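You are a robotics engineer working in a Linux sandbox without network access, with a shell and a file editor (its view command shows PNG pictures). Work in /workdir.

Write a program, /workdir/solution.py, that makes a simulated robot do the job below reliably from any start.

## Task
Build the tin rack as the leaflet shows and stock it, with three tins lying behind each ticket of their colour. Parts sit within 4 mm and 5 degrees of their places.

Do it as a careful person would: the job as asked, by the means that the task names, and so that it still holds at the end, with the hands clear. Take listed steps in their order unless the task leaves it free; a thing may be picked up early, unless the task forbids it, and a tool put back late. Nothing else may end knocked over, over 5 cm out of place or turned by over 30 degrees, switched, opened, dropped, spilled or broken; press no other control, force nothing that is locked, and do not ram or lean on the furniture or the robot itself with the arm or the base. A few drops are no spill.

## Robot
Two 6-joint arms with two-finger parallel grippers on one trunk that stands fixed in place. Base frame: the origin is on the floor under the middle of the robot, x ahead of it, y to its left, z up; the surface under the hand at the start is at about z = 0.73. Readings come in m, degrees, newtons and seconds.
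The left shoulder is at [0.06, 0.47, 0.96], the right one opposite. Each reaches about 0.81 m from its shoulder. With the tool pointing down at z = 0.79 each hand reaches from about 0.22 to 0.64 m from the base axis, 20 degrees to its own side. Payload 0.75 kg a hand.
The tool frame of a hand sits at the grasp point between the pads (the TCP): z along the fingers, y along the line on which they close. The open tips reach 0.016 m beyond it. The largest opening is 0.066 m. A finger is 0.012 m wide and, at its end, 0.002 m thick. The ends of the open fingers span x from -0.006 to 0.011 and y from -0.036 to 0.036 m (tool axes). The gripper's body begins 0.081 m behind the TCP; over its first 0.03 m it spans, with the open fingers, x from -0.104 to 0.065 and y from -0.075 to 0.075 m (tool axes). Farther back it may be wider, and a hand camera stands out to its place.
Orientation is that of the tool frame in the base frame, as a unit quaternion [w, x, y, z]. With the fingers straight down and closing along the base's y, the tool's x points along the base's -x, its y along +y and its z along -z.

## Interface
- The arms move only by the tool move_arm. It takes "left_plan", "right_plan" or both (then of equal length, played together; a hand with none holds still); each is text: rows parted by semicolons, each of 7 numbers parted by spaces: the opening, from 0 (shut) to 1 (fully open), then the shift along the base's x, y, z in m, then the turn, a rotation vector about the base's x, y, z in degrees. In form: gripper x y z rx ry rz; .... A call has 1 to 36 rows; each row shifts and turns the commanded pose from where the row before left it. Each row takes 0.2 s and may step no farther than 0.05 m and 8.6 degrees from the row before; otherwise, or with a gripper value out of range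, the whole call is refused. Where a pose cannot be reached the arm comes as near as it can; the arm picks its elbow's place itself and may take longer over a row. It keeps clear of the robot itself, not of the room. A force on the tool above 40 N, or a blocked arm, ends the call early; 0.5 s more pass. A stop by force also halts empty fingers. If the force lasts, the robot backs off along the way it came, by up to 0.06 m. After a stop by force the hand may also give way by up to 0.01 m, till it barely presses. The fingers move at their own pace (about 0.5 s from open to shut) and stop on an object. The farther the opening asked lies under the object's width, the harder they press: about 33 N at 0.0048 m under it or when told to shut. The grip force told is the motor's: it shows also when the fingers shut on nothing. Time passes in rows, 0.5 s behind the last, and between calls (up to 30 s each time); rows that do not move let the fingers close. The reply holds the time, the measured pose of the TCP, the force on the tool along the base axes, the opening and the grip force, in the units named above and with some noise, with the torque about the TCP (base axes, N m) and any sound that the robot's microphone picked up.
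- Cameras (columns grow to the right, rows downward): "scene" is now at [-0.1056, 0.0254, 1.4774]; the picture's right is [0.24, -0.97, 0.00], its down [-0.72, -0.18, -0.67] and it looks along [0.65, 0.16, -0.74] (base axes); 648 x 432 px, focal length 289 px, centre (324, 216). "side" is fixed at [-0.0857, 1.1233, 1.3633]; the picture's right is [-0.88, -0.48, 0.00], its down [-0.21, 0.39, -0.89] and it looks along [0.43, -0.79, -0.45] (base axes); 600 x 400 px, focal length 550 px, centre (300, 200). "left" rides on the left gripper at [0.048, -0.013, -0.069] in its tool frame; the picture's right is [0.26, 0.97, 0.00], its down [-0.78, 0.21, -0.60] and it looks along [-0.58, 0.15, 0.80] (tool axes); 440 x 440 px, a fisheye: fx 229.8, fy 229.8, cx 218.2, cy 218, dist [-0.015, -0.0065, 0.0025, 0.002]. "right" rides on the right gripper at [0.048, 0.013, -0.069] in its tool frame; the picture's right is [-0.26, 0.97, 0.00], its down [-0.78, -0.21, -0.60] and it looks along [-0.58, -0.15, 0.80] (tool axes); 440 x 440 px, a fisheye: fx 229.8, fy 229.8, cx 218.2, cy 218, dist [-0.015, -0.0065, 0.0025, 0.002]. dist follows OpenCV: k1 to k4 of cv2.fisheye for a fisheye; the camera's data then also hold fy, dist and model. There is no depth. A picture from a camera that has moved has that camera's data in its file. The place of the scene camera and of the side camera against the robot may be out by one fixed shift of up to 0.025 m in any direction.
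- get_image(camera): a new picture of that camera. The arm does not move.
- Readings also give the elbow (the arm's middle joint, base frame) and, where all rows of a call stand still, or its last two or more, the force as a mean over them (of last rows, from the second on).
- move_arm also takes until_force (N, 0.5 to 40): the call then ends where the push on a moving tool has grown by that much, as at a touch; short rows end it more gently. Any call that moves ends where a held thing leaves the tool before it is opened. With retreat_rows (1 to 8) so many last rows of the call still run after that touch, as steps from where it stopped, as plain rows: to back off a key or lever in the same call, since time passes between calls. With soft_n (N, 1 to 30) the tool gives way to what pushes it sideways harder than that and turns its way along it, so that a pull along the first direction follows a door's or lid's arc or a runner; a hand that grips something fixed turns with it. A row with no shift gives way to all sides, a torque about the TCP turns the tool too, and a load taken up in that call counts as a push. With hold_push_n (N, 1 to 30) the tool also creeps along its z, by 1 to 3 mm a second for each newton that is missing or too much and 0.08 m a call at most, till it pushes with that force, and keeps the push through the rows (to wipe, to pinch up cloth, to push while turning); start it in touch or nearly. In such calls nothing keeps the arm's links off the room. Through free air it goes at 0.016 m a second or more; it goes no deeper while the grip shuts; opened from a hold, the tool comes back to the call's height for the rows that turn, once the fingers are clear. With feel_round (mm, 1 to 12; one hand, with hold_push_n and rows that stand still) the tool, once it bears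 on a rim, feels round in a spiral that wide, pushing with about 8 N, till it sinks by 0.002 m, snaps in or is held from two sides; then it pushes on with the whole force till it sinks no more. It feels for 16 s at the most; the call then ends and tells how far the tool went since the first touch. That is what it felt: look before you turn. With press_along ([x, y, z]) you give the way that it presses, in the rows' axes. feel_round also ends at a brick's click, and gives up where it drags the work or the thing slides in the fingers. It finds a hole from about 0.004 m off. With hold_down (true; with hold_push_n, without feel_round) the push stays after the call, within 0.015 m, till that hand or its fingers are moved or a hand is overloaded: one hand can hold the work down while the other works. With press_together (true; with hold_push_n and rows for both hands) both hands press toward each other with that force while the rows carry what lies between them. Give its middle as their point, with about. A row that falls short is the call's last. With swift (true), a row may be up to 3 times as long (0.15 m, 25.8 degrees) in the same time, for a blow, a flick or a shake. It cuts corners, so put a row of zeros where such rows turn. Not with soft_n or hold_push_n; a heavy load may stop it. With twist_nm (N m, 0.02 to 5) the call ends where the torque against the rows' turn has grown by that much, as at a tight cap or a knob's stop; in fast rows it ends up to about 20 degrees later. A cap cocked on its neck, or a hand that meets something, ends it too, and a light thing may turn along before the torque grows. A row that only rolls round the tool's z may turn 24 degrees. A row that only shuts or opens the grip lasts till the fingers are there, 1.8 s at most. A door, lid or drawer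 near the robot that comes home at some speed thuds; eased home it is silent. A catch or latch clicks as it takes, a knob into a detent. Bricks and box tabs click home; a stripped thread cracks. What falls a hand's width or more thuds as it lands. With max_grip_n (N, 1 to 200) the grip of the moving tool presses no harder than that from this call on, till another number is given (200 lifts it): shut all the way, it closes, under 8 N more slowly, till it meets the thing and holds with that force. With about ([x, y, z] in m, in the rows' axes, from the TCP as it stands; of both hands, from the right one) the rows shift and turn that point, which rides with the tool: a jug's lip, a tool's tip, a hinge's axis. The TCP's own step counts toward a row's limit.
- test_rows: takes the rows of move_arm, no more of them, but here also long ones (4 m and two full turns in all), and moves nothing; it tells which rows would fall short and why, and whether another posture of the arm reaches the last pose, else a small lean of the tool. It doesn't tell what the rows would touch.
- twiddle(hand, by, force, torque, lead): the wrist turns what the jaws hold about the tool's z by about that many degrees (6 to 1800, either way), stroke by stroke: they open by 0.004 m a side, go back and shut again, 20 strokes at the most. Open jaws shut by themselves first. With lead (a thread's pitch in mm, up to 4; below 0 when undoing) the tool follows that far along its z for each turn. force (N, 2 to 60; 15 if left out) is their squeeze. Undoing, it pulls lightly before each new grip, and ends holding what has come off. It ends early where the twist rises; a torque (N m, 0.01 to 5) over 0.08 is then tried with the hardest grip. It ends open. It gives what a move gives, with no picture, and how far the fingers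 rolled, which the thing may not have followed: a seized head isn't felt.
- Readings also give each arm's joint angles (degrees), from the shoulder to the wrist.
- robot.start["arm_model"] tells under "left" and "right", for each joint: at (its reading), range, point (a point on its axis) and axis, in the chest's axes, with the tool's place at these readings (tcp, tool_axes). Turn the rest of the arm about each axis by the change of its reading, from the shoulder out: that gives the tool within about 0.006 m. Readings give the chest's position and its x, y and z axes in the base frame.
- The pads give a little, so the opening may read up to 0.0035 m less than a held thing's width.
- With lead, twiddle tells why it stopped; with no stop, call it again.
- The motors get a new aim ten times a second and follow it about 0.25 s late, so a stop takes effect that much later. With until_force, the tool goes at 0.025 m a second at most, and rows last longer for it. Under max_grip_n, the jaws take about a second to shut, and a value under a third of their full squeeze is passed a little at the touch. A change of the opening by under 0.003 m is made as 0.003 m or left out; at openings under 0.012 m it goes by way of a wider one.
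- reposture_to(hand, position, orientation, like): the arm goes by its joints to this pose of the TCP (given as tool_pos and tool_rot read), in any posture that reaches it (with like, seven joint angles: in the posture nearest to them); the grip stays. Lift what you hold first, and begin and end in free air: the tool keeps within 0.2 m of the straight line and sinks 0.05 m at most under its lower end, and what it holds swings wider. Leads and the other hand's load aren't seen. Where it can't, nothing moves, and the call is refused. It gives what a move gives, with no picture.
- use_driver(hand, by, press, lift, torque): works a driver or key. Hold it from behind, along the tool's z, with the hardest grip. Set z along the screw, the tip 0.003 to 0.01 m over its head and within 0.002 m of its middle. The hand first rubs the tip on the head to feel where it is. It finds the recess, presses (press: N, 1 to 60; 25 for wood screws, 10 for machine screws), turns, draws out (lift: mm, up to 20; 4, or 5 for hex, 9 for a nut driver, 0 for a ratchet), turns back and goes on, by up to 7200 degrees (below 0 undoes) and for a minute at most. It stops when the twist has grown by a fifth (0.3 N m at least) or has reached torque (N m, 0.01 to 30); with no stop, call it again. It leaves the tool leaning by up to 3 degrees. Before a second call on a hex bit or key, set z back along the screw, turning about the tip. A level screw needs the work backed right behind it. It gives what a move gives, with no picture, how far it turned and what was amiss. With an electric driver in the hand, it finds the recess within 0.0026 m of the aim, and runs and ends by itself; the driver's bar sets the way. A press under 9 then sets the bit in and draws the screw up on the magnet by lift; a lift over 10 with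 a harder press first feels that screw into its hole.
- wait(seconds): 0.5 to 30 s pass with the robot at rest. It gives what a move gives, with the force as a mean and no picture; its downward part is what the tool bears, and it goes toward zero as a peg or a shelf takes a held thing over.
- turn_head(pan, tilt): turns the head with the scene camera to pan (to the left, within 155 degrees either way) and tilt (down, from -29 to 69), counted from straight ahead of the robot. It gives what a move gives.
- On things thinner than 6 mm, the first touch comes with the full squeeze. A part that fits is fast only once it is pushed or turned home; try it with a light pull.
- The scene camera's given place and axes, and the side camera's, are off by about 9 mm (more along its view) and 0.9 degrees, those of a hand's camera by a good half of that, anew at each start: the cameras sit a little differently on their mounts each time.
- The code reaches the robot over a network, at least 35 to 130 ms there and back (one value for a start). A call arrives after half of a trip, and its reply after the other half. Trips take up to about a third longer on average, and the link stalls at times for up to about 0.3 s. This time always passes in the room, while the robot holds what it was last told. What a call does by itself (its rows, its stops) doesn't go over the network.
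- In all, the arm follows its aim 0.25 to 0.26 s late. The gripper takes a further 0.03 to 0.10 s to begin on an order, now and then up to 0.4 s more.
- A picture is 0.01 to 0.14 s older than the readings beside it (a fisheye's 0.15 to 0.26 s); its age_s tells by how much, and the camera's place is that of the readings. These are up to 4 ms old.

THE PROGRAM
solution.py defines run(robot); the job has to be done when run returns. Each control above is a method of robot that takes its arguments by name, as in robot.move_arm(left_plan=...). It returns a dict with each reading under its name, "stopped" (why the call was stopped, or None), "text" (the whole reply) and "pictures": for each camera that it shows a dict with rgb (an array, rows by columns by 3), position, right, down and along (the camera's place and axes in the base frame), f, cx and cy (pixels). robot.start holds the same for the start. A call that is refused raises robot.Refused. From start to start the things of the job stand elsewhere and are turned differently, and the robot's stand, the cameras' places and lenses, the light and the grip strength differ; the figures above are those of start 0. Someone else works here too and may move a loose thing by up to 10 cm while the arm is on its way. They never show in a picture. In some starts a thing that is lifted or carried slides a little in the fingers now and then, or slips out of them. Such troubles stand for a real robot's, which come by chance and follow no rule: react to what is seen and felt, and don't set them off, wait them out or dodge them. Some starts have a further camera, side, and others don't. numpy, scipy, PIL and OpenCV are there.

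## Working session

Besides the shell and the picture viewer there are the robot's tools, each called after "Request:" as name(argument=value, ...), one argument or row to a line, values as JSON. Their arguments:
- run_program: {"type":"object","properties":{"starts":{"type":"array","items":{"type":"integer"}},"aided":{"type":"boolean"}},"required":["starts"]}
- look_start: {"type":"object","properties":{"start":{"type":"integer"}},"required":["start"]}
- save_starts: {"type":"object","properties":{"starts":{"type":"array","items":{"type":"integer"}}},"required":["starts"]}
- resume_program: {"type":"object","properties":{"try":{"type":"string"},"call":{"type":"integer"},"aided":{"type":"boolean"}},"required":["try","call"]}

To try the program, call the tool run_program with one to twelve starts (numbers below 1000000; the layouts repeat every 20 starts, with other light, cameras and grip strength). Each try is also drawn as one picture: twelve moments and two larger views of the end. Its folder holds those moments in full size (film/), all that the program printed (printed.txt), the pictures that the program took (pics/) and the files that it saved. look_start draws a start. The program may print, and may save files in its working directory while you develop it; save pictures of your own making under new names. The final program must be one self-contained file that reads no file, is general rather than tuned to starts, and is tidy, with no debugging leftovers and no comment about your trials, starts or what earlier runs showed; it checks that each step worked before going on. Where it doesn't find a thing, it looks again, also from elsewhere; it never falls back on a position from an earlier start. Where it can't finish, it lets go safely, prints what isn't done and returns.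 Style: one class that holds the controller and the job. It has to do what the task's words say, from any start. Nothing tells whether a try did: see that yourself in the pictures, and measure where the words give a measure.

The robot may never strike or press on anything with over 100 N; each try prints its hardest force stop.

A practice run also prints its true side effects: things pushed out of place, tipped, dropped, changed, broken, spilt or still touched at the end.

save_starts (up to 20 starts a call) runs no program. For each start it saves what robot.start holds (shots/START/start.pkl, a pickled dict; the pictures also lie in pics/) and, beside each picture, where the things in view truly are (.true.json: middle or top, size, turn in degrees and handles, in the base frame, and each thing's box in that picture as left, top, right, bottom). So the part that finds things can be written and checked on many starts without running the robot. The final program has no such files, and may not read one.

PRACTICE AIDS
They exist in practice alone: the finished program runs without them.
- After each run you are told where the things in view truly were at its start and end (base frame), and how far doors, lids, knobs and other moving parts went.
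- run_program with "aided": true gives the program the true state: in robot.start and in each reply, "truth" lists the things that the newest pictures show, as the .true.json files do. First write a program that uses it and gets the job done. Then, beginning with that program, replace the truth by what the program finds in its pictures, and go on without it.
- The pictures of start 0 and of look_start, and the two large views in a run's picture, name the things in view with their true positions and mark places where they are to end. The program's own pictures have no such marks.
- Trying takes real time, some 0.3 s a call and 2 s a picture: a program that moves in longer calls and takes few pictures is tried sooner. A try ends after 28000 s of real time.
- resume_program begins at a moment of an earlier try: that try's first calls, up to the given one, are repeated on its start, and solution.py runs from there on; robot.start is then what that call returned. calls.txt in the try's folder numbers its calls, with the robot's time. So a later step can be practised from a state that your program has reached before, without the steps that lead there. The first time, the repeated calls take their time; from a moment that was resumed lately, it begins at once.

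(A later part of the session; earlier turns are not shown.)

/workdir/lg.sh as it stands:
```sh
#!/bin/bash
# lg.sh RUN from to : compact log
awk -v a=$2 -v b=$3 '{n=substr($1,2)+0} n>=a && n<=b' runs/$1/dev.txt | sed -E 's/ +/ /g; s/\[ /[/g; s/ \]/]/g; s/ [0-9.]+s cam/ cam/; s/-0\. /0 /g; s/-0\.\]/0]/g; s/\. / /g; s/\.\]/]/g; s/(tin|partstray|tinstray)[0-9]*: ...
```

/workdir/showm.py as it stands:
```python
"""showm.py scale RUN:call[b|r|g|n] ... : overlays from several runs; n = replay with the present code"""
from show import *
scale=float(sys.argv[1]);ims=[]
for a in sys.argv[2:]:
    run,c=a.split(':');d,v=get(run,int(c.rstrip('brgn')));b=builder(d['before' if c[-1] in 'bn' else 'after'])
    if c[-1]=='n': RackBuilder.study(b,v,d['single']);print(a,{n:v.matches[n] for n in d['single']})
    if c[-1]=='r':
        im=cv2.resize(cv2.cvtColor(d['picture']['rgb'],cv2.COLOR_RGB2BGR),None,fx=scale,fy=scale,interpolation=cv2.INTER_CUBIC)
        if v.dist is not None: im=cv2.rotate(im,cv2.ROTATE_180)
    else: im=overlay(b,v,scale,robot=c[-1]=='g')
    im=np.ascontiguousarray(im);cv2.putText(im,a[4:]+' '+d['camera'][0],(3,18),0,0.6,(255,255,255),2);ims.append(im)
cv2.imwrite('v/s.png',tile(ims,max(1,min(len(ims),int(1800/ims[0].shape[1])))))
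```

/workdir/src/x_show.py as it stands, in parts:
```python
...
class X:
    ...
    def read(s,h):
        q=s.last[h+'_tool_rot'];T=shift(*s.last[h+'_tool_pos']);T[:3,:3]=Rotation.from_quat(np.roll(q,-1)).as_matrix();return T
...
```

Request:
run_program(
  starts=[47,55,41,42,44,45,48,49,54,57,58,59],
)

```text
start 47: the program ran to its end; ended at 971 s after 259 calls; force stops 0; side effects: none; picture: runs/012_start47/film.png
truly, at the start (base frame, m): tin rack base middle [0.56, -0.002, 0.738], turned -91.0 degrees; ramp middle [0.41, 0.317, 0.763], turned 180.0 degrees; tomato ticket middle [0.488, 0.177, 0.752], turned 0.0 degrees; small tomato puree tin middle [0.49, -0.312, 0.761], turned -91.0 degrees; small tomato puree tin middle [0.407, -0.22, 0.761], turned -91.0 degrees; small tomato puree tin middle [0.572, -0.403, 0.761], turned -91.0 degrees; ramp middle [0.488, 0.317, 0.763], turned 180.0 degrees; peas ticket middle [0.566, 0.177, 0.752], turned 0.0 degrees; small garden pea tin middle [0.404, -0.4, 0.761], turned -91.0 degrees; small garden pea tin middle [0.575, -0.223, 0.761], turned -91.0 degrees; small garden pea tin middle [0.491, -0.222, 0.761], turned -91.0 degrees; ramp middle [0.566, 0.317, 0.763], turned 180.0 degrees; milk ticket middle [0.41, 0.177, 0.752], turned 0.0 degrees; small milk tin middle [0.574, -0.313, 0.761], turned -91.0 degrees; small milk tin middle [0.488, -0.402, 0.761], turned -91.0 degrees; small milk tin middle [0.406, -0.31, 0.761], turned -91.0 degrees
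truly, at the end (base frame, m): tin rack base middle [0.534, 0.001, 0.738], turned -97.0 degrees; ramp middle [0.527, -0.079, 0.763], turned -97.0 degrees; tomato ticket middle [0.499, 0.183, 0.752], turned -2.0 degrees; small tomato puree tin middle [0.494, -0.313, 0.761], turned -91.0 degrees; small tomato puree tin middle [0.412, -0.221, 0.761], turned -91.0 degrees; small tomato puree tin middle [0.576, -0.405, 0.761], turned -91.0 degrees; ramp middle [0.537, 0.001, 0.763], turned -97.0 degrees; peas ticket middle [0.577, 0.179, 0.752], turned -2.0 degrees; small garden pea tin middle [0.408, -0.4, 0.761], turned -91.0 degrees; small garden pea tin middle [0.58, -0.225, 0.761], turned -91.0 degrees; small garden pea tin middle [0.496, -0.223, 0.761], turned -91.0 degrees; ramp middle [0.547, 0.081, 0.763], turned -97.0 degrees; milk ticket middle [0.42, 0.185, 0.752], turned -2.0 degrees; small milk tin middle [0.578, -0.315, 0.761], turned -91.0 degrees; small milk tin middle [0.492, -0.403, 0.761], turned -91.0 degrees; small milk tin middle [0.41, -0.311, 0.761], turned -91.0 degrees
gave up: the divider would not go into its place
Not done: 1 x divider
Not done: 1 x header
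Not done: 1 x blue ticket
Not done: 1 x green ticket
Not done: 1 x red ticket
Not done: 1 x red tin
Not done: 1 x green tin
Not done: 1 x blue tin
Not done: 1 x red tin
Not done: 1 x green tin
Not done: 1 x blue tin
Not done: 1 x red tin
Not done: 1 x green tin
Not done: 1 x blue tin
cpu 543 pics 92 search divider 10@184 search divider 10@194 search divider 10@204 search divider 10@214 search divider 10@224 search divider 10@234 search divider 10@244 search divider 10@254

start 55: the program ran to its end; ended at 998 s after 506 calls; force stops 0; side effects: none; picture: runs/012_start55/film.png
truly, at the start (base frame, m): tin rack base middle [0.526, 0.031, 0.738], turned -91.0 degrees; ramp middle [0.36, 0.367, 0.763], turned 180.0 degrees; tomato ticket middle [0.438, 0.227, 0.752], turned 0.0 degrees; small tomato puree tin middle [0.429, -0.27, 0.761], turned -92.0 degrees; small tomato puree tin middle [0.349, -0.177, 0.761], turned -92.0 degrees; small tomato puree tin middle [0.509, -0.364, 0.761], turned -92.0 degrees; ramp middle [0.438, 0.367, 0.763], turned 180.0 degrees; peas ticket middle [0.516, 0.227, 0.752], turned 0.0 degrees; small garden pea tin middle [0.342, -0.357, 0.761], turned -92.0 degrees; small garden pea tin middle [0.517, -0.184, 0.761], turned -92.0 degrees; small garden pea tin middle [0.433, -0.181, 0.761], turned -92.0 degrees; ramp middle [0.516, 0.367, 0.763], turned 180.0 degrees; milk ticket middle [0.36, 0.227, 0.752], turned 0.0 degrees; small milk tin middle [0.513, -0.274, 0.761], turned -92.0 degrees; small milk tin middle [0.426, -0.36, 0.761], turned -92.0 degrees; small milk tin middle [0.345, -0.267, 0.761], turned -92.0 degrees
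truly, at the end (base frame, m): tin rack base middle [0.51, 0.038, 0.738], turned -94.0 degrees; ramp middle [0.518, 0.119, 0.763], turned -95.0 degrees; tomato ticket middle [0.417, 0.127, 0.796], turned -94.0 degrees; small tomato puree tin middle [0.503, 0.119, 0.793], turned -95.0 degrees; small tomato puree tin middle [0.45, 0.124, 0.784], turned -95.0 degrees; small tomato puree tin middle [0.556, 0.116, 0.803], turned -95.0 degrees; ramp middle [0.506, -0.042, 0.763], turned -95.0 degrees; peas ticket middle [0.409, 0.046, 0.796], turned -94.0 degrees; small garden pea tin middle [0.496, 0.037, 0.793], turned -94.0 degrees; small garden pea tin middle [0.549, 0.033, 0.803], turned -94.0 degrees; small garden pea tin middle [0.443, 0.042, 0.784], turned -94.0 degrees; ramp middle [0.512, 0.038, 0.763], turned -94.0 degrees; milk ticket middle [0.404, -0.034, 0.796], turned -95.0 degrees; small milk tin middle [0.543, -0.045, 0.803], turned -95.0 degrees; small milk tin middle [0.49, -0.042, 0.793], turned -95.0 degrees; small milk tin middle [0.437, -0.038, 0.784], turned -95.0 degrees
all done
cpu 129 pics 183

start 41: the program ran to its end; ended at 865 s after 447 calls; force stops 0; side effects: none; picture: runs/012_start41/film.png
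truly, at the start (base frame, m): tin rack base middle [0.437, 0.041, 0.738], turned -86.0 degrees; ramp middle [0.31, 0.367, 0.763], turned 180.0 degrees; tomato ticket middle [0.388, 0.227, 0.752], turned 0.0 degrees; small tomato puree tin middle [0.386, -0.292, 0.761], turned -92.0 degrees; small tomato puree tin middle [0.306, -0.199, 0.761], turned -92.0 degrees; small tomato puree tin middle [0.467, -0.385, 0.761], turned -92.0 degrees; ramp middle [0.388, 0.367, 0.763], turned 180.0 degrees; peas ticket middle [0.466, 0.227, 0.752], turned 0.0 degrees; small garden pea tin middle [0.299, -0.379, 0.761], turned -92.0 degrees; small garden pea tin middle [0.474, -0.205, 0.761], turned -92.0 degrees; small garden pea tin middle [0.39, -0.202, 0.761], turned -92.0 degrees; ramp middle [0.466, 0.367, 0.763], turned 180.0 degrees; milk ticket middle [0.31, 0.227, 0.752], turned 0.0 degrees; small milk tin middle [0.47, -0.295, 0.761], turned -92.0 degrees; small milk tin middle [0.383, -0.382, 0.761], turned -92.0 degrees; small milk tin middle [0.302, -0.289, 0.761], turned -92.0 degrees
truly, at the end (base frame, m): tin rack base middle [0.436, 0.042, 0.738], turned -86.0 degrees; ramp middle [0.433, 0.123, 0.763], turned -86.0 degrees; tomato ticket middle [0.331, 0.117, 0.796], turned -86.0 degrees; small tomato puree tin middle [0.47, 0.128, 0.803], turned -86.0 degrees; small tomato puree tin middle [0.418, 0.122, 0.793], turned -86.0 degrees; small tomato puree tin middle [0.365, 0.116, 0.784], turned -86.0 degrees; ramp middle [0.444, -0.039, 0.763], turned -86.0 degrees; peas ticket middle [0.337, 0.036, 0.796], turned -86.0 degrees; small garden pea tin middle [0.476, 0.043, 0.803], turned -86.0 degrees; small garden pea tin middle [0.423, 0.038, 0.793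], turned -86.0 degrees; small garden pea tin middle [0.37, 0.036, 0.784], turned -86.0 degrees; ramp middle [0.438, 0.042, 0.763], turned -86.0 degrees; milk ticket middle [0.343, -0.046, 0.796], turned -86.0 degrees; small milk tin middle [0.481, -0.037, 0.803], turned -86.0 degrees; small milk tin middle [0.428, -0.041, 0.793], turned -86.0 degrees; small milk tin middle [0.375, -0.044, 0.784], turned -86.0 degrees
all done
cpu 119 pics 165

start 42: the program ran to its end; ended at 1071 s after 557 calls; force stops 0; side effects: none; picture: runs/012_start42/film.png
truly, at the start (base frame, m): tin rack base middle [0.544, 0.149, 0.738], turned -90.0 degrees; ramp middle [0.36, 0.467, 0.763], turned 180.0 degrees; tomato ticket middle [0.438, 0.327, 0.752], turned 0.0 degrees; small tomato puree tin middle [0.438, -0.16, 0.761], turned -92.0 degrees; small tomato puree tin middle [0.358, -0.067, 0.761], turned -92.0 degrees; small tomato puree tin middle [0.519, -0.254, 0.761], turned -92.0 degrees; ramp middle [0.438, 0.467, 0.763], turned 180.0 degrees; peas ticket middle [0.516, 0.327, 0.752], turned 0.0 degrees; small garden pea tin middle [0.351, -0.247, 0.761], turned -92.0 degrees; small garden pea tin middle [0.526, -0.074, 0.761], turned -92.0 degrees; small garden pea tin middle [0.442, -0.071, 0.761], turned -92.0 degrees; ramp middle [0.516, 0.467, 0.763], turned 180.0 degrees; milk ticket middle [0.36, 0.327, 0.752], turned 0.0 degrees; small milk tin middle [0.522, -0.164, 0.761], turned -92.0 degrees; small milk tin middle [0.435, -0.25, 0.761], turned -92.0 degrees; small milk tin middle [0.354, -0.157, 0.761], turned -92.0 degrees
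truly, at the end (base frame, m): tin rack base middle [0.511, 0.153, 0.738], turned -86.0 degrees; ramp middle [0.508, 0.234, 0.763], turned -86.0 degrees; tomato ticket middle [0.406, 0.227, 0.796], turned -86.0 degrees; small tomato puree tin middle [0.492, 0.232, 0.793], turned -86.0 degrees; small tomato puree tin middle [0.439, 0.229, 0.784], turned -86.0 degrees; small tomato puree tin middle [0.545, 0.237, 0.803], turned -86.0 degrees; ramp middle [0.513, 0.153, 0.763], turned -86.0 degrees; peas ticket middle [0.411, 0.147, 0.796], turned -86.0 degrees; small garden pea tin middle [0.497, 0.152, 0.793], turned -86.0 degrees; small garden pea tin middle [0.55, 0.156, 0.803], turned -86.0 degrees; small garden pea tin middle [0.444, 0.149, 0.784], turned -86.0 degrees; ramp middle [0.518, 0.072, 0.763], turned -86.0 degrees; milk ticket middle [0.417, 0.066, 0.796], turned -86.0 degrees; small milk tin middle [0.555, 0.077, 0.803], turned -86.0 degrees; small milk tin middle [0.45, 0.066, 0.784], turned -86.0 degrees; small milk tin middle [0.503, 0.074, 0.793], turned -86.0 degrees
all done
cpu 132 pics 196

start 44: the program ran to its end; ended at 856 s after 454 calls; force stops 0; side effects: none; picture: runs/012_start44/film.png
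truly, at the start (base frame, m): tin rack base middle [0.501, 0.048, 0.738], turned -92.0 degrees; ramp middle [0.36, 0.367, 0.763], turned 180.0 degrees; tomato ticket middle [0.438, 0.227, 0.752], turned 0.0 degrees; small tomato puree tin middle [0.426, -0.253, 0.761], turned -91.0 degrees; small tomato puree tin middle [0.343, -0.162, 0.761], turned -91.0 degrees; small tomato puree tin middle [0.509, -0.344, 0.761], turned -91.0 degrees; ramp middle [0.438, 0.367, 0.763], turned 180.0 degrees; peas ticket middle [0.516, 0.227, 0.752], turned 0.0 degrees; small garden pea tin middle [0.341, -0.342, 0.761], turned -91.0 degrees; small garden pea tin middle [0.511, -0.164, 0.761], turned -91.0 degrees; small garden pea tin middle [0.427, -0.163, 0.761], turned -91.0 degrees; ramp middle [0.516, 0.367, 0.763], turned 180.0 degrees; milk ticket middle [0.36, 0.227, 0.752], turned 0.0 degrees; small milk tin middle [0.51, -0.254, 0.761], turned -91.0 degrees; small milk tin middle [0.425, -0.343, 0.761], turned -91.0 degrees; small milk tin middle [0.342, -0.252, 0.761], turned -91.0 degrees
truly, at the end (base frame, m): tin rack base middle [0.5, 0.049, 0.738], turned -92.0 degrees; ramp middle [0.505, 0.13, 0.763], turned -92.0 degrees; tomato ticket middle [0.404, 0.134, 0.796], turned -92.0 degrees; small tomato puree tin middle [0.489, 0.13, 0.793], turned -92.0 degrees; small tomato puree tin middle [0.436, 0.133, 0.784], turned -92.0 degrees; small tomato puree tin middle [0.542, 0.129, 0.803], turned -92.0 degrees; ramp middle [0.5, -0.032, 0.763], turned -92.0 degrees; peas ticket middle [0.401, 0.053, 0.796], turned -92.0 degrees; small garden pea tin middle [0.487, 0.049, 0.793], turned -92.0 degrees; small garden pea tin middle [0.54, 0.045, 0.803], turned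 -92.0 degrees; small garden pea tin middle [0.434, 0.05, 0.784], turned -92.0 degrees; ramp middle [0.502, 0.049, 0.763], turned -92.0 degrees; milk ticket middle [0.399, -0.028, 0.796], turned -92.0 degrees; small milk tin middle [0.485, -0.032, 0.793], turned -92.0 degrees; small milk tin middle [0.432, -0.031, 0.784], turned -92.0 degrees; small milk tin middle [0.538, -0.035, 0.803], turned -92.0 degrees
all done
cpu 115 pics 166

start 45: the program ran to its end; ended at 869 s after 442 calls; force stops 0; side effects: none; picture: runs/012_start45/film.png
truly, at the start (base frame, m): tin rack base middle [0.452, 0.027, 0.738], turned -96.0 degrees; ramp middle [0.31, 0.367, 0.763], turned 180.0 degrees; tomato ticket middle [0.388, 0.227, 0.752], turned 0.0 degrees; small tomato puree tin middle [0.387, -0.289, 0.761], turned -93.0 degrees; small tomato puree tin middle [0.308, -0.195, 0.761], turned -93.0 degrees; small tomato puree tin middle [0.467, -0.383, 0.761], turned -93.0 degrees; ramp middle [0.388, 0.367, 0.763], turned 180.0 degrees; peas ticket middle [0.466, 0.227, 0.752], turned 0.0 degrees; small garden pea tin middle [0.299, -0.375, 0.761], turned -93.0 degrees; small garden pea tin middle [0.475, -0.203, 0.761], turned -93.0 degrees; small garden pea tin middle [0.392, -0.199, 0.761], turned -93.0 degrees; ramp middle [0.466, 0.367, 0.763], turned 180.0 degrees; milk ticket middle [0.31, 0.227, 0.752], turned 0.0 degrees; small milk tin middle [0.471, -0.293, 0.761], turned -93.0 degrees; small milk tin middle [0.383, -0.379, 0.761], turned -93.0 degrees; small milk tin middle [0.303, -0.285, 0.761], turned -93.0 degrees
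truly, at the end (base frame, m): tin rack base middle [0.452, 0.027, 0.738], turned -96.0 degrees; ramp middle [0.446, -0.053, 0.763], turned -96.0 degrees; tomato ticket middle [0.362, 0.119, 0.796], turned -96.0 degrees; small tomato puree tin middle [0.448, 0.109, 0.793], turned -96.0 degrees; small tomato puree tin middle [0.5, 0.105, 0.803], turned -96.0 degrees; small tomato puree tin middle [0.395, 0.116, 0.784], turned -96.0 degrees; ramp middle [0.463, 0.108, 0.763], turned -96.0 degrees; peas ticket middle [0.353, 0.039, 0.796], turned -96.0 degrees; small garden pea tin middle [0.491, 0.023, 0.803], turned -96.0 degrees; small garden pea tin middle [0.438, 0.027, 0.793], turned -96.0 degrees; small garden pea tin middle [0.386, 0.032, 0.784], turned -96.0 degrees; ramp middle [0.454, 0.028, 0.763], turned -96.0 degrees; milk ticket middle [0.346, -0.043, 0.796], turned -96.0 degrees; small milk tin middle [0.431, -0.051, 0.793], turned -96.0 degrees; small milk tin middle [0.378, -0.046, 0.784], turned -96.0 degrees; small milk tin middle [0.483, -0.059, 0.803], turned -96.0 degrees
all done
cpu 116 pics 160

start 48: the program ran to its end; ended at 1108 s after 510 calls; force stops 0; side effects: none; picture: runs/012_start48/film.png
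truly, at the start (base frame, m): tin rack base middle [0.489, 0.031, 0.738], turned -89.0 degrees; ramp middle [0.31, 0.367, 0.763], turned 180.0 degrees; tomato ticket middle [0.388, 0.227, 0.752], turned 0.0 degrees; small tomato puree tin middle [0.388, -0.271, 0.761], turned -88.0 degrees; small tomato puree tin middle [0.3, -0.184, 0.761], turned -88.0 degrees; small tomato puree tin middle [0.475, -0.357, 0.761], turned -88.0 degrees; ramp middle [0.388, 0.367, 0.763], turned 180.0 degrees; peas ticket middle [0.466, 0.227, 0.752], turned 0.0 degrees; small garden pea tin middle [0.308, -0.364, 0.761], turned -88.0 degrees; small garden pea tin middle [0.468, -0.177, 0.761], turned -88.0 degrees; small garden pea tin middle [0.384, -0.181, 0.761], turned -88.0 degrees; ramp middle [0.466, 0.367, 0.763], turned 180.0 degrees; milk ticket middle [0.31, 0.227, 0.752], turned 0.0 degrees; small milk tin middle [0.472, -0.267, 0.761], turned -88.0 degrees; small milk tin middle [0.391, -0.361, 0.761], turned -88.0 degrees; small milk tin middle [0.304, -0.274, 0.761], turned -88.0 degrees
truly, at the end (base frame, m): tin rack base middle [0.489, 0.031, 0.738], turned -89.0 degrees; ramp middle [0.493, -0.049, 0.763], turned -89.0 degrees; tomato ticket middle [0.388, 0.111, 0.796], turned -89.0 degrees; small tomato puree tin middle [0.474, 0.112, 0.793], turned -89.0 degrees; small tomato puree tin middle [0.421, 0.114, 0.784], turned -89.0 degrees; small tomato puree tin middle [0.527, 0.116, 0.803], turned -89.0 degrees; ramp middle [0.49, 0.113, 0.763], turned -89.0 degrees; peas ticket middle [0.39, 0.03, 0.796], turned -89.0 degrees; small garden pea tin middle [0.529, 0.031, 0.803], turned -89.0 degrees; small garden pea tin middle [0.476, 0.029, 0.793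], turned -89.0 degrees; small garden pea tin middle [0.423, 0.028, 0.784], turned -89.0 degrees; ramp middle [0.491, 0.031, 0.763], turned -89.0 degrees; milk ticket middle [0.391, -0.051, 0.796], turned -89.0 degrees; small milk tin middle [0.531, -0.049, 0.803], turned -89.0 degrees; small milk tin middle [0.478, -0.05, 0.793], turned -89.0 degrees; small milk tin middle [0.425, -0.049, 0.784], turned -89.0 degrees
all done
cpu 173 pics 179 search ramp 2@50 slip tin 12@277 search tin 12@283 slip tin 16@358 search tin 16@363

start 49: the program ran to its end; ended at 1041 s after 508 calls; force stops 0; side effects: none; picture: runs/012_start49/film.png
truly, at the start (base frame, m): tin rack base middle [0.525, 0.09, 0.738], turned -90.0 degrees; ramp middle [0.36, 0.417, 0.763], turned 180.0 degrees; tomato ticket middle [0.438, 0.277, 0.752], turned 0.0 degrees; small tomato puree tin middle [0.429, -0.213, 0.761], turned -94.0 degrees; small tomato puree tin middle [0.35, -0.118, 0.761], turned -94.0 degrees; small tomato puree tin middle [0.507, -0.309, 0.761], turned -94.0 degrees; ramp middle [0.438, 0.417, 0.763], turned 180.0 degrees; peas ticket middle [0.516, 0.277, 0.752], turned 0.0 degrees; small garden pea tin middle [0.339, -0.298, 0.761], turned -94.0 degrees; small garden pea tin middle [0.518, -0.129, 0.761], turned -94.0 degrees; small garden pea tin middle [0.434, -0.124, 0.761], turned -94.0 degrees; ramp middle [0.516, 0.417, 0.763], turned 180.0 degrees; milk ticket middle [0.36, 0.277, 0.752], turned 0.0 degrees; small milk tin middle [0.512, -0.219, 0.761], turned -94.0 degrees; small milk tin middle [0.423, -0.303, 0.761], turned -94.0 degrees; small milk tin middle [0.345, -0.208, 0.761], turned -94.0 degrees
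truly, at the end (base frame, m): tin rack base middle [0.525, 0.09, 0.738], turned -90.0 degrees; ramp middle [0.527, 0.009, 0.763], turned -90.0 degrees; tomato ticket middle [0.425, 0.171, 0.796], turned -90.0 degrees; small tomato puree tin middle [0.511, 0.171, 0.793], turned -90.0 degrees; small tomato puree tin middle [0.458, 0.172, 0.784], turned -90.0 degrees; small tomato puree tin middle [0.564, 0.172, 0.803], turned -90.0 degrees; ramp middle [0.527, 0.171, 0.763], turned -90.0 degrees; peas ticket middle [0.426, 0.09, 0.796], turned -90.0 degrees; small garden pea tin middle [0.458, 0.091, 0.784], turned -90.0 degrees; small garden pea tin middle [0.565, 0.091, 0.803], turned -90.0 degrees; small garden pea tin middle [0.511, 0.091, 0.793], turned -90.0 degrees; ramp middle [0.527, 0.09, 0.763], turned -90.0 degrees; milk ticket middle [0.426, 0.009, 0.796], turned -90.0 degrees; small milk tin middle [0.511, 0.008, 0.793], turned -90.0 degrees; small milk tin middle [0.458, 0.007, 0.784], turned -90.0 degrees; small milk tin middle [0.564, 0.006, 0.803], turned -90.0 degrees
all done
cpu 153 pics 181 search ramp 2@48

start 54: the program ran to its end; ended at 971 s after 478 calls; force stops 0; side effects: none; picture: runs/012_start54/film.png
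truly, at the start (base frame, m): tin rack base middle [0.483, 0.04, 0.738], turned -86.0 degrees; ramp middle [0.31, 0.367, 0.763], turned 180.0 degrees; tomato ticket middle [0.388, 0.227, 0.752], turned 0.0 degrees; small tomato puree tin middle [0.387, -0.271, 0.761], turned -88.0 degrees; small tomato puree tin middle [0.299, -0.185, 0.761], turned -88.0 degrees; small tomato puree tin middle [0.474, -0.358, 0.761], turned -88.0 degrees; ramp middle [0.388, 0.367, 0.763], turned 180.0 degrees; peas ticket middle [0.466, 0.227, 0.752], turned 0.0 degrees; small garden pea tin middle [0.306, -0.365, 0.761], turned -88.0 degrees; small garden pea tin middle [0.467, -0.178, 0.761], turned -88.0 degrees; small garden pea tin middle [0.383, -0.181, 0.761], turned -88.0 degrees; ramp middle [0.466, 0.367, 0.763], turned 180.0 degrees; milk ticket middle [0.31, 0.227, 0.752], turned 0.0 degrees; small milk tin middle [0.471, -0.268, 0.761], turned -88.0 degrees; small milk tin middle [0.39, -0.361, 0.761], turned -88.0 degrees; small milk tin middle [0.303, -0.275, 0.761], turned -88.0 degrees
truly, at the end (base frame, m): tin rack base middle [0.483, 0.04, 0.738], turned -86.0 degrees; ramp middle [0.479, 0.121, 0.763], turned -86.0 degrees; tomato ticket middle [0.379, 0.113, 0.796], turned -86.0 degrees; small tomato puree tin middle [0.464, 0.119, 0.793], turned -86.0 degrees; small tomato puree tin middle [0.411, 0.118, 0.784], turned -86.0 degrees; small tomato puree tin middle [0.517, 0.124, 0.803], turned -86.0 degrees; ramp middle [0.491, -0.041, 0.763], turned -86.0 degrees; peas ticket middle [0.384, 0.033, 0.796], turned -86.0 degrees; small garden pea tin middle [0.522, 0.041, 0.803], turned -86.0 degrees; small garden pea tin middle [0.469, 0.037, 0.793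], turned -86.0 degrees; small garden pea tin middle [0.417, 0.034, 0.784], turned -86.0 degrees; ramp middle [0.485, 0.04, 0.763], turned -86.0 degrees; milk ticket middle [0.39, -0.048, 0.796], turned -86.0 degrees; small milk tin middle [0.476, -0.043, 0.793], turned -86.0 degrees; small milk tin middle [0.423, -0.044, 0.784], turned -86.0 degrees; small milk tin middle [0.529, -0.039, 0.803], turned -86.0 degrees
all done
cpu 140 pics 173

start 57: the program ran to its end; ended at 972 s after 486 calls; force stops 0; side effects: none; picture: runs/012_start57/film.png
truly, at the start (base frame, m): tin rack base middle [0.488, 0.032, 0.738], turned -90.0 degrees; ramp middle [0.31, 0.367, 0.763], turned 180.0 degrees; tomato ticket middle [0.388, 0.227, 0.752], turned 0.0 degrees; small tomato puree tin middle [0.385, -0.288, 0.761], turned -91.0 degrees; small tomato puree tin middle [0.302, -0.196, 0.761], turned -91.0 degrees; small tomato puree tin middle [0.467, -0.38, 0.761], turned -91.0 degrees; ramp middle [0.388, 0.367, 0.763], turned 180.0 degrees; peas ticket middle [0.466, 0.227, 0.752], turned 0.0 degrees; small garden pea tin middle [0.299, -0.376, 0.761], turned -91.0 degrees; small garden pea tin middle [0.47, -0.2, 0.761], turned -91.0 degrees; small garden pea tin middle [0.386, -0.198, 0.761], turned -91.0 degrees; ramp middle [0.466, 0.367, 0.763], turned 180.0 degrees; milk ticket middle [0.31, 0.227, 0.752], turned 0.0 degrees; small milk tin middle [0.469, -0.29, 0.761], turned -91.0 degrees; small milk tin middle [0.383, -0.378, 0.761], turned -91.0 degrees; small milk tin middle [0.301, -0.286, 0.761], turned -91.0 degrees
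truly, at the end (base frame, m): tin rack base middle [0.487, 0.033, 0.738], turned -90.0 degrees; ramp middle [0.49, -0.048, 0.763], turned -90.0 degrees; tomato ticket middle [0.388, 0.114, 0.796], turned -90.0 degrees; small tomato puree tin middle [0.474, 0.116, 0.793], turned -90.0 degrees; small tomato puree tin middle [0.421, 0.113, 0.784], turned -90.0 degrees; small tomato puree tin middle [0.527, 0.114, 0.803], turned -90.0 degrees; ramp middle [0.49, 0.114, 0.763], turned -90.0 degrees; peas ticket middle [0.387, 0.034, 0.796], turned -90.0 degrees; small garden pea tin middle [0.527, 0.032, 0.803], turned -90.0 degrees; small garden pea tin middle [0.474, 0.031, 0.793], turned -90.0 degrees; small garden pea tin middle [0.421, 0.031, 0.784], turned -90.0 degrees; ramp middle [0.489, 0.033, 0.763], turned -90.0 degrees; milk ticket middle [0.389, -0.048, 0.796], turned -90.0 degrees; small milk tin middle [0.475, -0.048, 0.793], turned -90.0 degrees; small milk tin middle [0.422, -0.049, 0.784], turned -90.0 degrees; small milk tin middle [0.528, -0.048, 0.803], turned -90.0 degrees
all done
cpu 120 pics 172

start 58: the program ran to its end; ended at 987 s after 456 calls; force stops 0; side effects: none; picture: runs/012_start58/film.png
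truly, at the start (base frame, m): tin rack base middle [0.435, 0.039, 0.738], turned -91.0 degrees; ramp middle [0.31, 0.367, 0.763], turned 180.0 degrees; tomato ticket middle [0.388, 0.227, 0.752], turned 0.0 degrees; small tomato puree tin middle [0.393, -0.28, 0.761], turned -90.0 degrees; small tomato puree tin middle [0.309, -0.189, 0.761], turned -90.0 degrees; small tomato puree tin middle [0.476, -0.37, 0.761], turned -90.0 degrees; ramp middle [0.388, 0.367, 0.763], turned 180.0 degrees; peas ticket middle [0.466, 0.227, 0.752], turned 0.0 degrees; small garden pea tin middle [0.308, -0.369, 0.761], turned -90.0 degrees; small garden pea tin middle [0.477, -0.191, 0.761], turned -90.0 degrees; small garden pea tin middle [0.393, -0.19, 0.761], turned -90.0 degrees; ramp middle [0.466, 0.367, 0.763], turned 180.0 degrees; milk ticket middle [0.31, 0.227, 0.752], turned 0.0 degrees; small milk tin middle [0.477, -0.28, 0.761], turned -90.0 degrees; small milk tin middle [0.392, -0.37, 0.761], turned -90.0 degrees; small milk tin middle [0.309, -0.279, 0.761], turned -90.0 degrees
truly, at the end (base frame, m): tin rack base middle [0.435, 0.039, 0.738], turned -91.0 degrees; ramp middle [0.435, -0.042, 0.763], turned -92.0 degrees; tomato ticket middle [0.338, 0.123, 0.796], turned -92.0 degrees; small tomato puree tin middle [0.476, 0.118, 0.803], turned -92.0 degrees; small tomato puree tin middle [0.423, 0.12, 0.793], turned -92.0 degrees; small tomato puree tin middle [0.371, 0.122, 0.784], turned -92.0 degrees; ramp middle [0.439, 0.12, 0.763], turned -92.0 degrees; peas ticket middle [0.336, 0.042, 0.796], turned -92.0 degrees; small garden pea tin middle [0.475, 0.036, 0.803], turned -92.0 degrees; small garden pea tin middle [0.422, 0.04, 0.793], turned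 -92.0 degrees; small garden pea tin middle [0.369, 0.04, 0.784], turned -92.0 degrees; ramp middle [0.438, 0.039, 0.763], turned -92.0 degrees; milk ticket middle [0.334, -0.039, 0.796], turned -92.0 degrees; small milk tin middle [0.473, -0.042, 0.803], turned -92.0 degrees; small milk tin middle [0.42, -0.042, 0.793], turned -92.0 degrees; small milk tin middle [0.367, -0.039, 0.784], turned -92.0 degrees
all done
cpu 154 pics 164 search ramp 4@69

start 59: the program ran to its end; ended at 872 s after 441 calls; force stops 0; side effects: none; picture: runs/012_start59/film.png
truly, at the start (base frame, m): tin rack base middle [0.447, 0.04, 0.738], turned -92.0 degrees; ramp middle [0.31, 0.367, 0.763], turned 180.0 degrees; tomato ticket middle [0.388, 0.227, 0.752], turned 0.0 degrees; small tomato puree tin middle [0.379, -0.265, 0.761], turned -92.0 degrees; small tomato puree tin middle [0.299, -0.172, 0.761], turned -92.0 degrees; small tomato puree tin middle [0.459, -0.359, 0.761], turned -92.0 degrees; ramp middle [0.388, 0.367, 0.763], turned 180.0 degrees; peas ticket middle [0.466, 0.227, 0.752], turned 0.0 degrees; small garden pea tin middle [0.291, -0.352, 0.761], turned -92.0 degrees; small garden pea tin middle [0.467, -0.179, 0.761], turned -92.0 degrees; small garden pea tin middle [0.383, -0.176, 0.761], turned -92.0 degrees; ramp middle [0.466, 0.367, 0.763], turned 180.0 degrees; milk ticket middle [0.31, 0.227, 0.752], turned 0.0 degrees; small milk tin middle [0.463, -0.269, 0.761], turned -92.0 degrees; small milk tin middle [0.375, -0.355, 0.761], turned -92.0 degrees; small milk tin middle [0.295, -0.262, 0.761], turned -92.0 degrees
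truly, at the end (base frame, m): tin rack base middle [0.446, 0.041, 0.738], turned -92.0 degrees; ramp middle [0.446, -0.04, 0.763], turned -92.0 degrees; tomato ticket middle [0.349, 0.125, 0.796], turned -92.0 degrees; small tomato puree tin middle [0.488, 0.12, 0.803], turned -92.0 degrees; small tomato puree tin middle [0.435, 0.125, 0.793], turned -92.0 degrees; small tomato puree tin middle [0.382, 0.121, 0.784], turned -92.0 degrees; ramp middle [0.451, 0.122, 0.763], turned -92.0 degrees; peas ticket middle [0.346, 0.044, 0.796], turned -92.0 degrees; small garden pea tin middle [0.485, 0.037, 0.803], turned -92.0 degrees; small garden pea tin middle [0.432, 0.041, 0.793], turned -92.0 degrees; small garden pea tin middle [0.379, 0.043, 0.784], turned -92.0 degrees; ramp middle [0.448, 0.041, 0.763], turned -92.0 degrees; milk ticket middle [0.345, -0.037, 0.796], turned -92.0 degrees; small milk tin middle [0.483, -0.043, 0.803], turned -92.0 degrees; small milk tin middle [0.43, -0.041, 0.793], turned -92.0 degrees; small milk tin middle [0.377, -0.038, 0.784], turned -92.0 degrees
all done
cpu 123 pics 160
```

```bash
cd /workdir; ./lg.sh 012_start47 24 27 200 | grep STAND; grep -E "STAND|TAKE|PLACE|DONE" runs/012_start47/dev.txt | cut -c1-110 | head -32 | tail -22;  ./lg.sh 012_start47 172 196 230
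```

```text
[89 187] DONE ramp 3 [0. 0. 0.][0. 0. 0.] 40s
[89 187] TAKE left ramp 4 u-0.5 y0.0 z25.9 p15.0f roll 5
[95 198] PLACE left ramp 4 u1.8 y-0.1 z24.9 p15.2f
[109 224] DONE ramp 4 [ 0.  0. -0.][0. 0. 0.] 37s
[109 224] TAKE left divider 8 u-5.0 y0.0 z47.7 p15.0 roll 0
[115 235] PLACE left divider 8 u-5.4 y0.1 z46.9 p14.6
[128 257] DONE divider 8 [0. 0. 0.][0. 0. 0.] 33s
[128 257] TAKE left divider 9 u-45.0 y0.0 z39.9 p30.0f roll 5
[134 268] PLACE left divider 9 u-44.7 y-0.0 z41.2 p30.3f
[149 301] DONE divider 9 [0. 0. 0.][0. 0. 0.] 44s
[149 301] TAKE right divider 22 u15.0 y0.0 z51.6 p-0.0f roll 15
[155 310] PLACE right divider 22 u14.8 y0.0 z52.2 p0.4f
[174 353] DONE divider 22 [0. 0. 0.][0. 0. 0.] 52s
[174 353] TAKE left divider 10 u-25.0 y0.0 z43.8 p15.0f roll 20
[184 403] TAKE left divider 10 u-25.0 y0.0 z43.8 p15.0f roll 20
[194 479] TAKE left divider 10 u-25.0 y0.0 z43.8 p15.0f roll 20
[204 556] TAKE left divider 10 u-45.0 y0.0 z39.9 p15.0 roll 20
[214 629] TAKE left divider 10 u-65.0 y0.0 z35.9 p15.0f roll 20
[224 706] TAKE left divider 10 u-45.0 y0.0 z39.9 p15.0 roll 20
[234 784] TAKE left divider 10 u-45.0 y0.0 z39.9 p15.0f roll 20
[244 856] TAKE left divider 10 u-25.0 y0.0 z43.8 p15.0f roll 20
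[254 930] NOT DONE divider 10 [139.2 278.6  -1.8][  1.8  -2.  -84.6] 577s
[172 353] r move [534 -128 865] err [0.2 -0.2 0.8] [0 -0.1 0] F [-1.4 -0.3 -3.5] gap 15.0 
[173 353] look left cam [0 0 -0.1][0 0 0] base:94/0.68 divider22:95/0.83 divider 22[-0.9 0.8 -1.1][0.4 -0.2 -0.3] off [-2.7 -0.3 1.4][-0.3 0.3 -0.4]
[174 353] look right cam [0.4 -0.2 -0.1][0 0 0] base:33/0.88 divider22:90/0.90 divider 22[0.5 0.2 -0.1][0.3 -0.2 0.2] off [-2.2 -0.1 1.3][0 0.1 -0.3]
[174 353] DONE divider 22 [0 0 0][0 0 0] 52s
[174 353] MARK bring divider 10 to y=40
[174 353] TAKE left divider 10 u-25.0 y0.0 z43.8 p15.0f roll 20
[175 359] l move [704 330 848] err [-1.3 -0.2 -0.6] [0.1 0.5 -0.1] F [-15.8 1.8 1] gap 22.1 
[176 359] look left cam [1.8 -0.2 0.4][-0.1 -0.2 0.3] divider10:118/0.97 
[177 362] l move [712 322 796] err [0.2 -0.4 -0.1] [-0.1 0 -0.1] F [-16.4 2.4 1.9] gap 22.1 
[180 365] l move [704 328 849] err [0.2 -0.8 -0.1] [0 -0.1 0.1] F [17.9 -1.4 -2.3] gap 22.1 
[180 365] MISSED gap 22.1 force 0 
[180 365] MARK search divider 10
[181 370] l move [639 313 915] err [0.4 0.8 0.2] [0.1 0 0] F [12.1 -3.1 -0.4] gap 66.0 
[182 370] look left cam [-0.1 -0.3 1.1][-0.3 0 0.2] base:26/0.81 
[182 370] best fit 37.9 [713.1 292.8 743.1][-0.5 0.4 -90.8]
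[183 403] l move [626 245 937] err [-0.6 1.2 -0.7] [0.1 0.1 0.1] F [-12.7 5.9 -2.9] gap 66.0 
[184 403] look left cam [0 -0.2 -0.2][-0.1 -0.1 0.1] 
[184 403] best fit 31.2 [713.9 293.7 743.4][-0.2 -0.6 -91]
[184 403] FOUND divider 10 moved [-1.2 1.2 -0.8][-0.5 0.2 -0.5] at [713.3 293.4 743][-0.5 -0.2 -91.1]
[184 403] TAKE left divider 10 u-25.0 y0.0 z43.8 p15.0f roll 20
[185 436] l move [703 331 847] err [0.4 0 -0.1] [0.1 0.1 0] F [-16.1 1.8 0.4] gap 22.1 
[186 436] look left cam [-0.9 0 -0.1][0 0.1 -0.1] divider10:114/0.96 divider 10[0 0.5 -0.3][0 0.1 0] 
[187 438] l move [712 325 796] err [-0.1 0.6 1.1] [-0.2 0.1 0.2] F [-14.7 1 2.2] gap 22.1 
[190 442] l move [704 331 848] err [-0.1 -0.3 0.9] [0.1 -0.2 -0.4] F [18.9 -3.1 -2.5] gap 22.1 
[190 442] MISSED gap 22.1 force 0 
[190 442] MARK search divider 10
[191 446] l move [636 313 914] err [-0.6 0.2 -0.2] [0.1 0 0.1] F [12.5 -1.4 -1.4] gap 66.0 
[192 446] look left cam [-0.2 -0.5 0.6][-0.3 0 0.2] base:27/0.78 
[192 446] best fit 38.4 [715.1 293 743.1][-0.6 0.1 -91.3]
[193 479] l move [629 245 936] err [-0.2 0.8 -1.1] [0.1 0.1 -0.3] F [-13.5 6.8 -2.1] gap 66.0 
[194 479] look left cam [-0.1 -0.3 -0.1][-0.1 -0.1 0.1] 
[194 479] best fit 28.5 [715.8 293.4 743.4][-0.3 -0.6 -91.3]
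[194 479] FOUND divider 10 moved [1.5 -0.2 0.4][-0.2 -0.1 -0.3] at [715.4 293.2 743.1][-0.5 -0.4 -91.4]
[194 479] TAKE left divider 10 u-25.0 y0.0 z43.8 p15.0f roll 20
[195 512] l move [704 330 847] err [-1.2 -1.1 0] [-0.2 0.2 0] F [-15 1 -0.2] gap 21.8 
[196 512] look left cam [-0.8 0.1 0][0 0.1 -0.1] divider10:114/0.97 divider 10[0 0.5 -0.3][-0.1 0.1 0.1] 
```

```bash
cd /workdir && for s in 55 41 42 44 45 48 49 54 57 58 59; do echo "== $s takes $(grep -c TAKE runs/012_start$s/dev.txt) places $(grep -c PLACE runs/012_start$s/dev.txt) missed $(grep -c MISSED runs/012_start$s/dev.txt) failed $(grep -c FAILED runs/012_start$s/dev.txt) $(grep -E 'CHECK' runs/012_start$s/dev.txt | cut -c1-60)"; grep -E "FOUND|TEXT|FAILED|MISSED" runs/012_start$s/dev.txt | sed -E 's/ +/ /g' | cut -c1-170; done
```

```text
== 55 takes 25 places 21 missed 0 failed 0 [505 993] CHECK True []
== 41 takes 22 places 20 missed 0 failed 0 [446 860] CHECK True []
== 42 takes 30 places 21 missed 0 failed 1 [556 1065] CHECK True []
[346 634] l touch [442 -75 799] err [ 0.7 -1.1 -0.1] [ 0.1 -0. -0.1] F [ 5.9 -8.8 -1.9] gap 53.2 FAILED 
== 44 takes 23 places 20 missed 0 failed 0 [453 850] CHECK True []
== 45 takes 21 places 20 missed 0 failed 0 [441 864] CHECK True []
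== 48 takes 28 places 20 missed 1 failed 2 [509 1103] CHECK True []
[46 106] MISSED gap 62.4 force 0 
[50 128] FOUND ramp 2 moved [ 69.8 -12.1 0.4][ 0.2 -0.4 -1.6] at [376.4 355.1 734.4][ 0.4 -0.1 -91.4]
[276 612] TEXT stopped in row 5 (left hand): the held thing left the tool; the commanded pose is now the measured one []
[277 612] l touch [ 297 -179 803] err [-2.5 -3.4 8.6] [-0.8 -0.1 -0.1] F [ 3.3 -7.1 -2.5] gap 0.0 FAILED 
[283 632] FOUND tin 12 moved [ 0.5 -2.1 -39.3][ 0.1 12.5 -0.6] at [ 298.6 -187.3 760.3][ -2.2 1.6 -87.8]
[357 790] TEXT stopped in row 5 (right hand): the held thing left the tool; the commanded pose is now the measured one []
[358 791] r touch [ 389 -252 805] err [1.5 4.7 7.4] [ 0.9 -0.5 -0.1] F [ 2.7 1.4 -2.4] gap 0.0 FAILED 
[363 805] FOUND tin 16 moved [ -1.4 2.1 -36.9][-1. -0.5 -0.3] at [ 388.5 -261.6 761.4][ 0.7 -1.1 -87.9]
== 49 takes 28 places 20 missed 1 failed 1 [507 1035] CHECK True []
[44 91] MISSED gap 62.4 force 0 
[48 115] FOUND ramp 2 moved [ 56.8 -16.7 0. ][-0.1 -0.3 -0.8] at [410.3 400.2 734.2][ 0.2 -0.3 -90.8]
[279 577] l touch [ 343 -112 795] err [-0.1 -0.1 -3.2] [-0.2 0. 0. ] F [ 7. -13.3 -3. ] gap 53.2 FAILED 
== 54 takes 24 places 20 missed 0 failed 0 [477 965] CHECK True []
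== 57 takes 25 places 20 missed 0 failed 0 [485 967] CHECK True []
== 58 takes 23 places 20 missed 1 failed 0 [455 981] CHECK True []
[65 148] MISSED gap 62.6 force 0 
[69 171] FOUND ramp 4 moved [-0.3 -0.6 0.6][ 0.1 -0.3 -0. ] at [441.6 353.8 735. ][ 0.5 -0.3 -89. ]
== 59 takes 21 places 20 missed 0 failed 0 [440 867] CHECK True []
```

```bash
cd /workdir && grep -hE "TAKE|took|MISSED" runs/01[012]_start*/dev.txt | awk '/TAKE/{t=$0;next} {print t, "|", $3,$4,$5,$6,$7}' | grep -E "(divider|header|ticket).*roll -?(10|15|20)" | cut -d' ' -f3- | sort -k12 | awk '{print $3,$4,$8,$9,$10,$11,$12,$13,$14,$15,$16}' | sort -k5,5n | head -40; for s in 47 55 42 44 49; do grep -hE "TAKE.*divider" runs/012_start$s/dev.txt | awk '{printf "%s:%s ",$6,$NF}'; echo; done; python showm.py 1.4 012_start47:176 012_start47:182r 012_start47:157
```

```text
divider 22 p-0.0f roll 15 | took gap 7.8 force 33
divider 10 p15.0 roll 20 | MISSED gap 22.1 force 0
divider 10 p15.0 roll 20 | MISSED gap 22.1 force 0
divider 10 p15.0f roll 20 | MISSED gap 22.1 force 0
divider 10 p15.0f roll 20 | MISSED gap 22.1 force 0
divider 10 p15.0f roll 20 | MISSED gap 22.1 force 0
divider 10 p15.0f roll 20 | MISSED gap 22.1 force 0
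divider 10 p15.0f roll 20 | MISSED gap 22.4 force 0
divider 10 p15.0f roll 20 | MISSED gap 22.4 force 0
8:0 9:5 22:15 10:20 10:20 10:20 10:20 10:20 10:20 10:20 10:20 
8:0 9:0 22:5 10:0 
8:0 9:0 22:0 22:0 10:0 
8:0 9:0 22:5 10:0 
8:0 9:0 22:0 22:0 10:0 Traceback (most recent call last):
  File "/workdir/showm.py", line 5, in <module>
    run,c=a.split(':');d,v=get(run,int(c.rstrip('brgn')));b=builder(d['before' if c[-1] in 'bn' else 'after'])
                           ~~~^^^^^^^^^^^^^^^^^^^^^^^^^^^
  File "/workdir/show.py", line 10, in get
    d=pickle.load(open('runs/%s/look_%d.pkl'%(run,call),'rb'));return d,make_view(d['picture'],d['camera'])
                  ~~~~^^^^^^^^^^^^^^^^^^^^^^^^^^^^^^^^^^^^^^^
FileNotFoundError: [Errno 2] No such file or directory: 'runs/012_start47/look_157.pkl'
```

View /workdir/runs/012_start47/film.png

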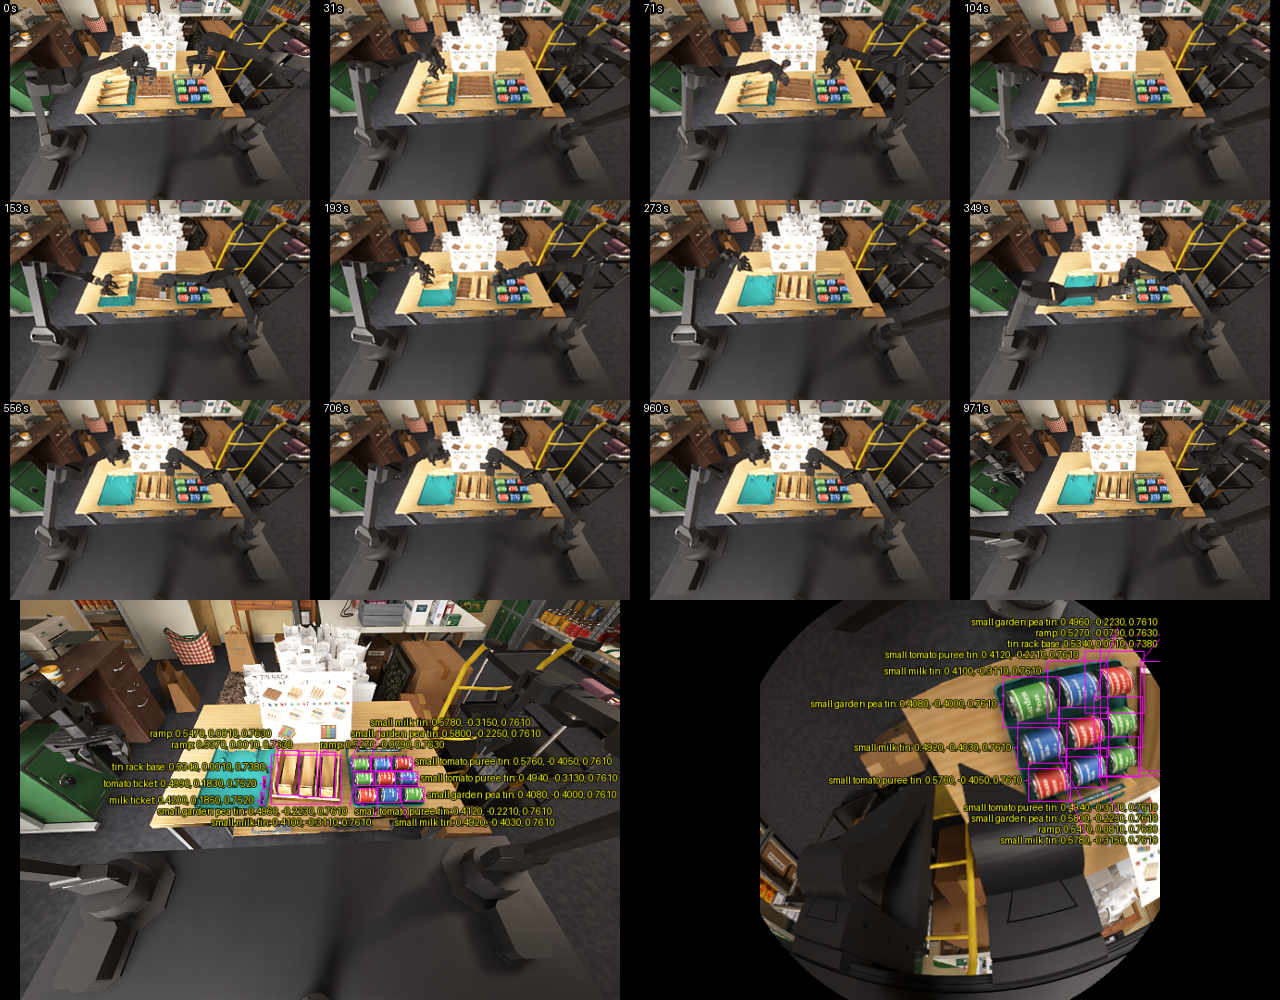

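```bash
cd /workdir && for s in 55 42; do grep -E "PLACE" runs/012_start$s/dev.txt | awk '{n=$5 $6; if(n==p) print l; p=n; l=$0}'; done; ./lg.sh 012_start58 64 65 250; python - <<'E'
import glob,re
import numpy as np
R={}
for f in sorted(glob.glob('/workdir/runs/012_start*/dev.txt')):
    L=open(f).read().split('\n')
    for i,l in enumerate(L):
        if ' DONE ' in l and 'NOT' not in l and 'off' in L[i-1] and ' tin ' not in l:
            k=l.split()[3];v=np.array(re.findall(r'-?\d+\.?\d*',L[i-1].split('off')[-1]),float);R.setdefault(k,[]).append((abs(v[:3]).max(),f.split('/')[3][4:],l.split()[0],v))
for k,v in R.items():
    v.sort(key=lambda r:-r[0]);print(k,len(v),'sd',np.std([r[3] for r in v],0).round(1),'mean',np.mean([r[3] for r in v],0).round(1))
    for r in v[:4]: print('   ',r[1:])
E
```

```text
[241 490] PLACE left ticket 7 u-0.2 y0.0 z30.8 p-0.0
[227 437] PLACE left header 21 u-19.6 y0.0 z37.0 p30.3f
[64 148] l move [465 362 825] err [-0.3 0.9 -1.3] [0.1 -0.2 0.1] F [0 -0.9 3.1] gap 62.6 
[65 148] look left cam [0.3 0.3 -2.9][0 0.1 0.1] base:70/0.54 ramp4:68/1.00 ramp 4[12 -26.8 0][0 0 0.6] 
[65 148] MISSED gap 62.6 force 0 
[65 148] MARK search ramp 4
ramp 36 sd [0.7 0.3 0.2 0.2 0.1 0.1] mean [ 0.   0.1  0.7  0.3  0.1 -0. ]
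    ('start57', '[99', array([-3.5, -0.5,  1.4,  0.4, -0.4, -0.3]))
    ('start54', '[53', array([ 0.2, -0.3,  1. , -0.1,  0.1, -0.1]))
    ('start41', '[44', array([-0.1,  0.5,  0.9,  0.3,  0.2, -0. ]))
    ('start41', '[84', array([-0.3, -0.3,  0.9,  0.3,  0. , -0. ]))
divider 47 sd [0.5 0.5 0.5 0.2 0.1 0.1] mean [-0.9  0.1 -0.5  0.1  0.2 -0. ]
    ('start47', '[174', array([-2.2, -0.1,  1.3, -0. ,  0.1, -0.3]))
    ('start59', '[125', array([-1.9, -0.4,  0.6,  0.2,  0.1,  0. ]))
    ('start44', '[104', array([-1.8,  0.8, -0.8,  0.2,  0.3,  0. ]))
    ('start41', '[126', array([-1.7,  0.4, -0.4,  0.4,  0.1,  0.1]))
header 11 sd [0.6 0.4 0.4 0.2 0.4 0.2] mean [-0.7 -0.2 -0.2 -0.   0.2 -0.1]
    ('start44', '[194', array([-1.6, -0.4,  0.5, -0.2,  0.9, -0.2]))
    ('start48', '[212', array([-1.6, -0.6,  0.3, -0.4,  0.7, -0.5]))
    ('start41', '[184', array([-1.2,  0.4, -0.2,  0.1,  0. ,  0.3]))
    ('start42', '[261', array([-1.1, -0.8, -0.1, -0.1,  0.4, -0.3]))
ticket 33 sd [1.1 0.6 0.7 0.2 0.3 0.2] mean [ 0.   0.4 -0.3 -0.   0.1 -0.1]
    ('start55', '[292', array([-3.2, -0. ,  1.6,  0.1, -0.9, -0.1]))
    ('start54', '[235', array([ 1.8,  2.8, -1.4, -0.5,  0.4, -0.1]))
    ('start59', '[244', array([ 2.3,  0.7, -1.3,  0.4,  0.7,  0.2]))
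    ('start57', '[269', array([-2.2,  0.6,  1. ,  0.1, -0.7, -0.2]))
```

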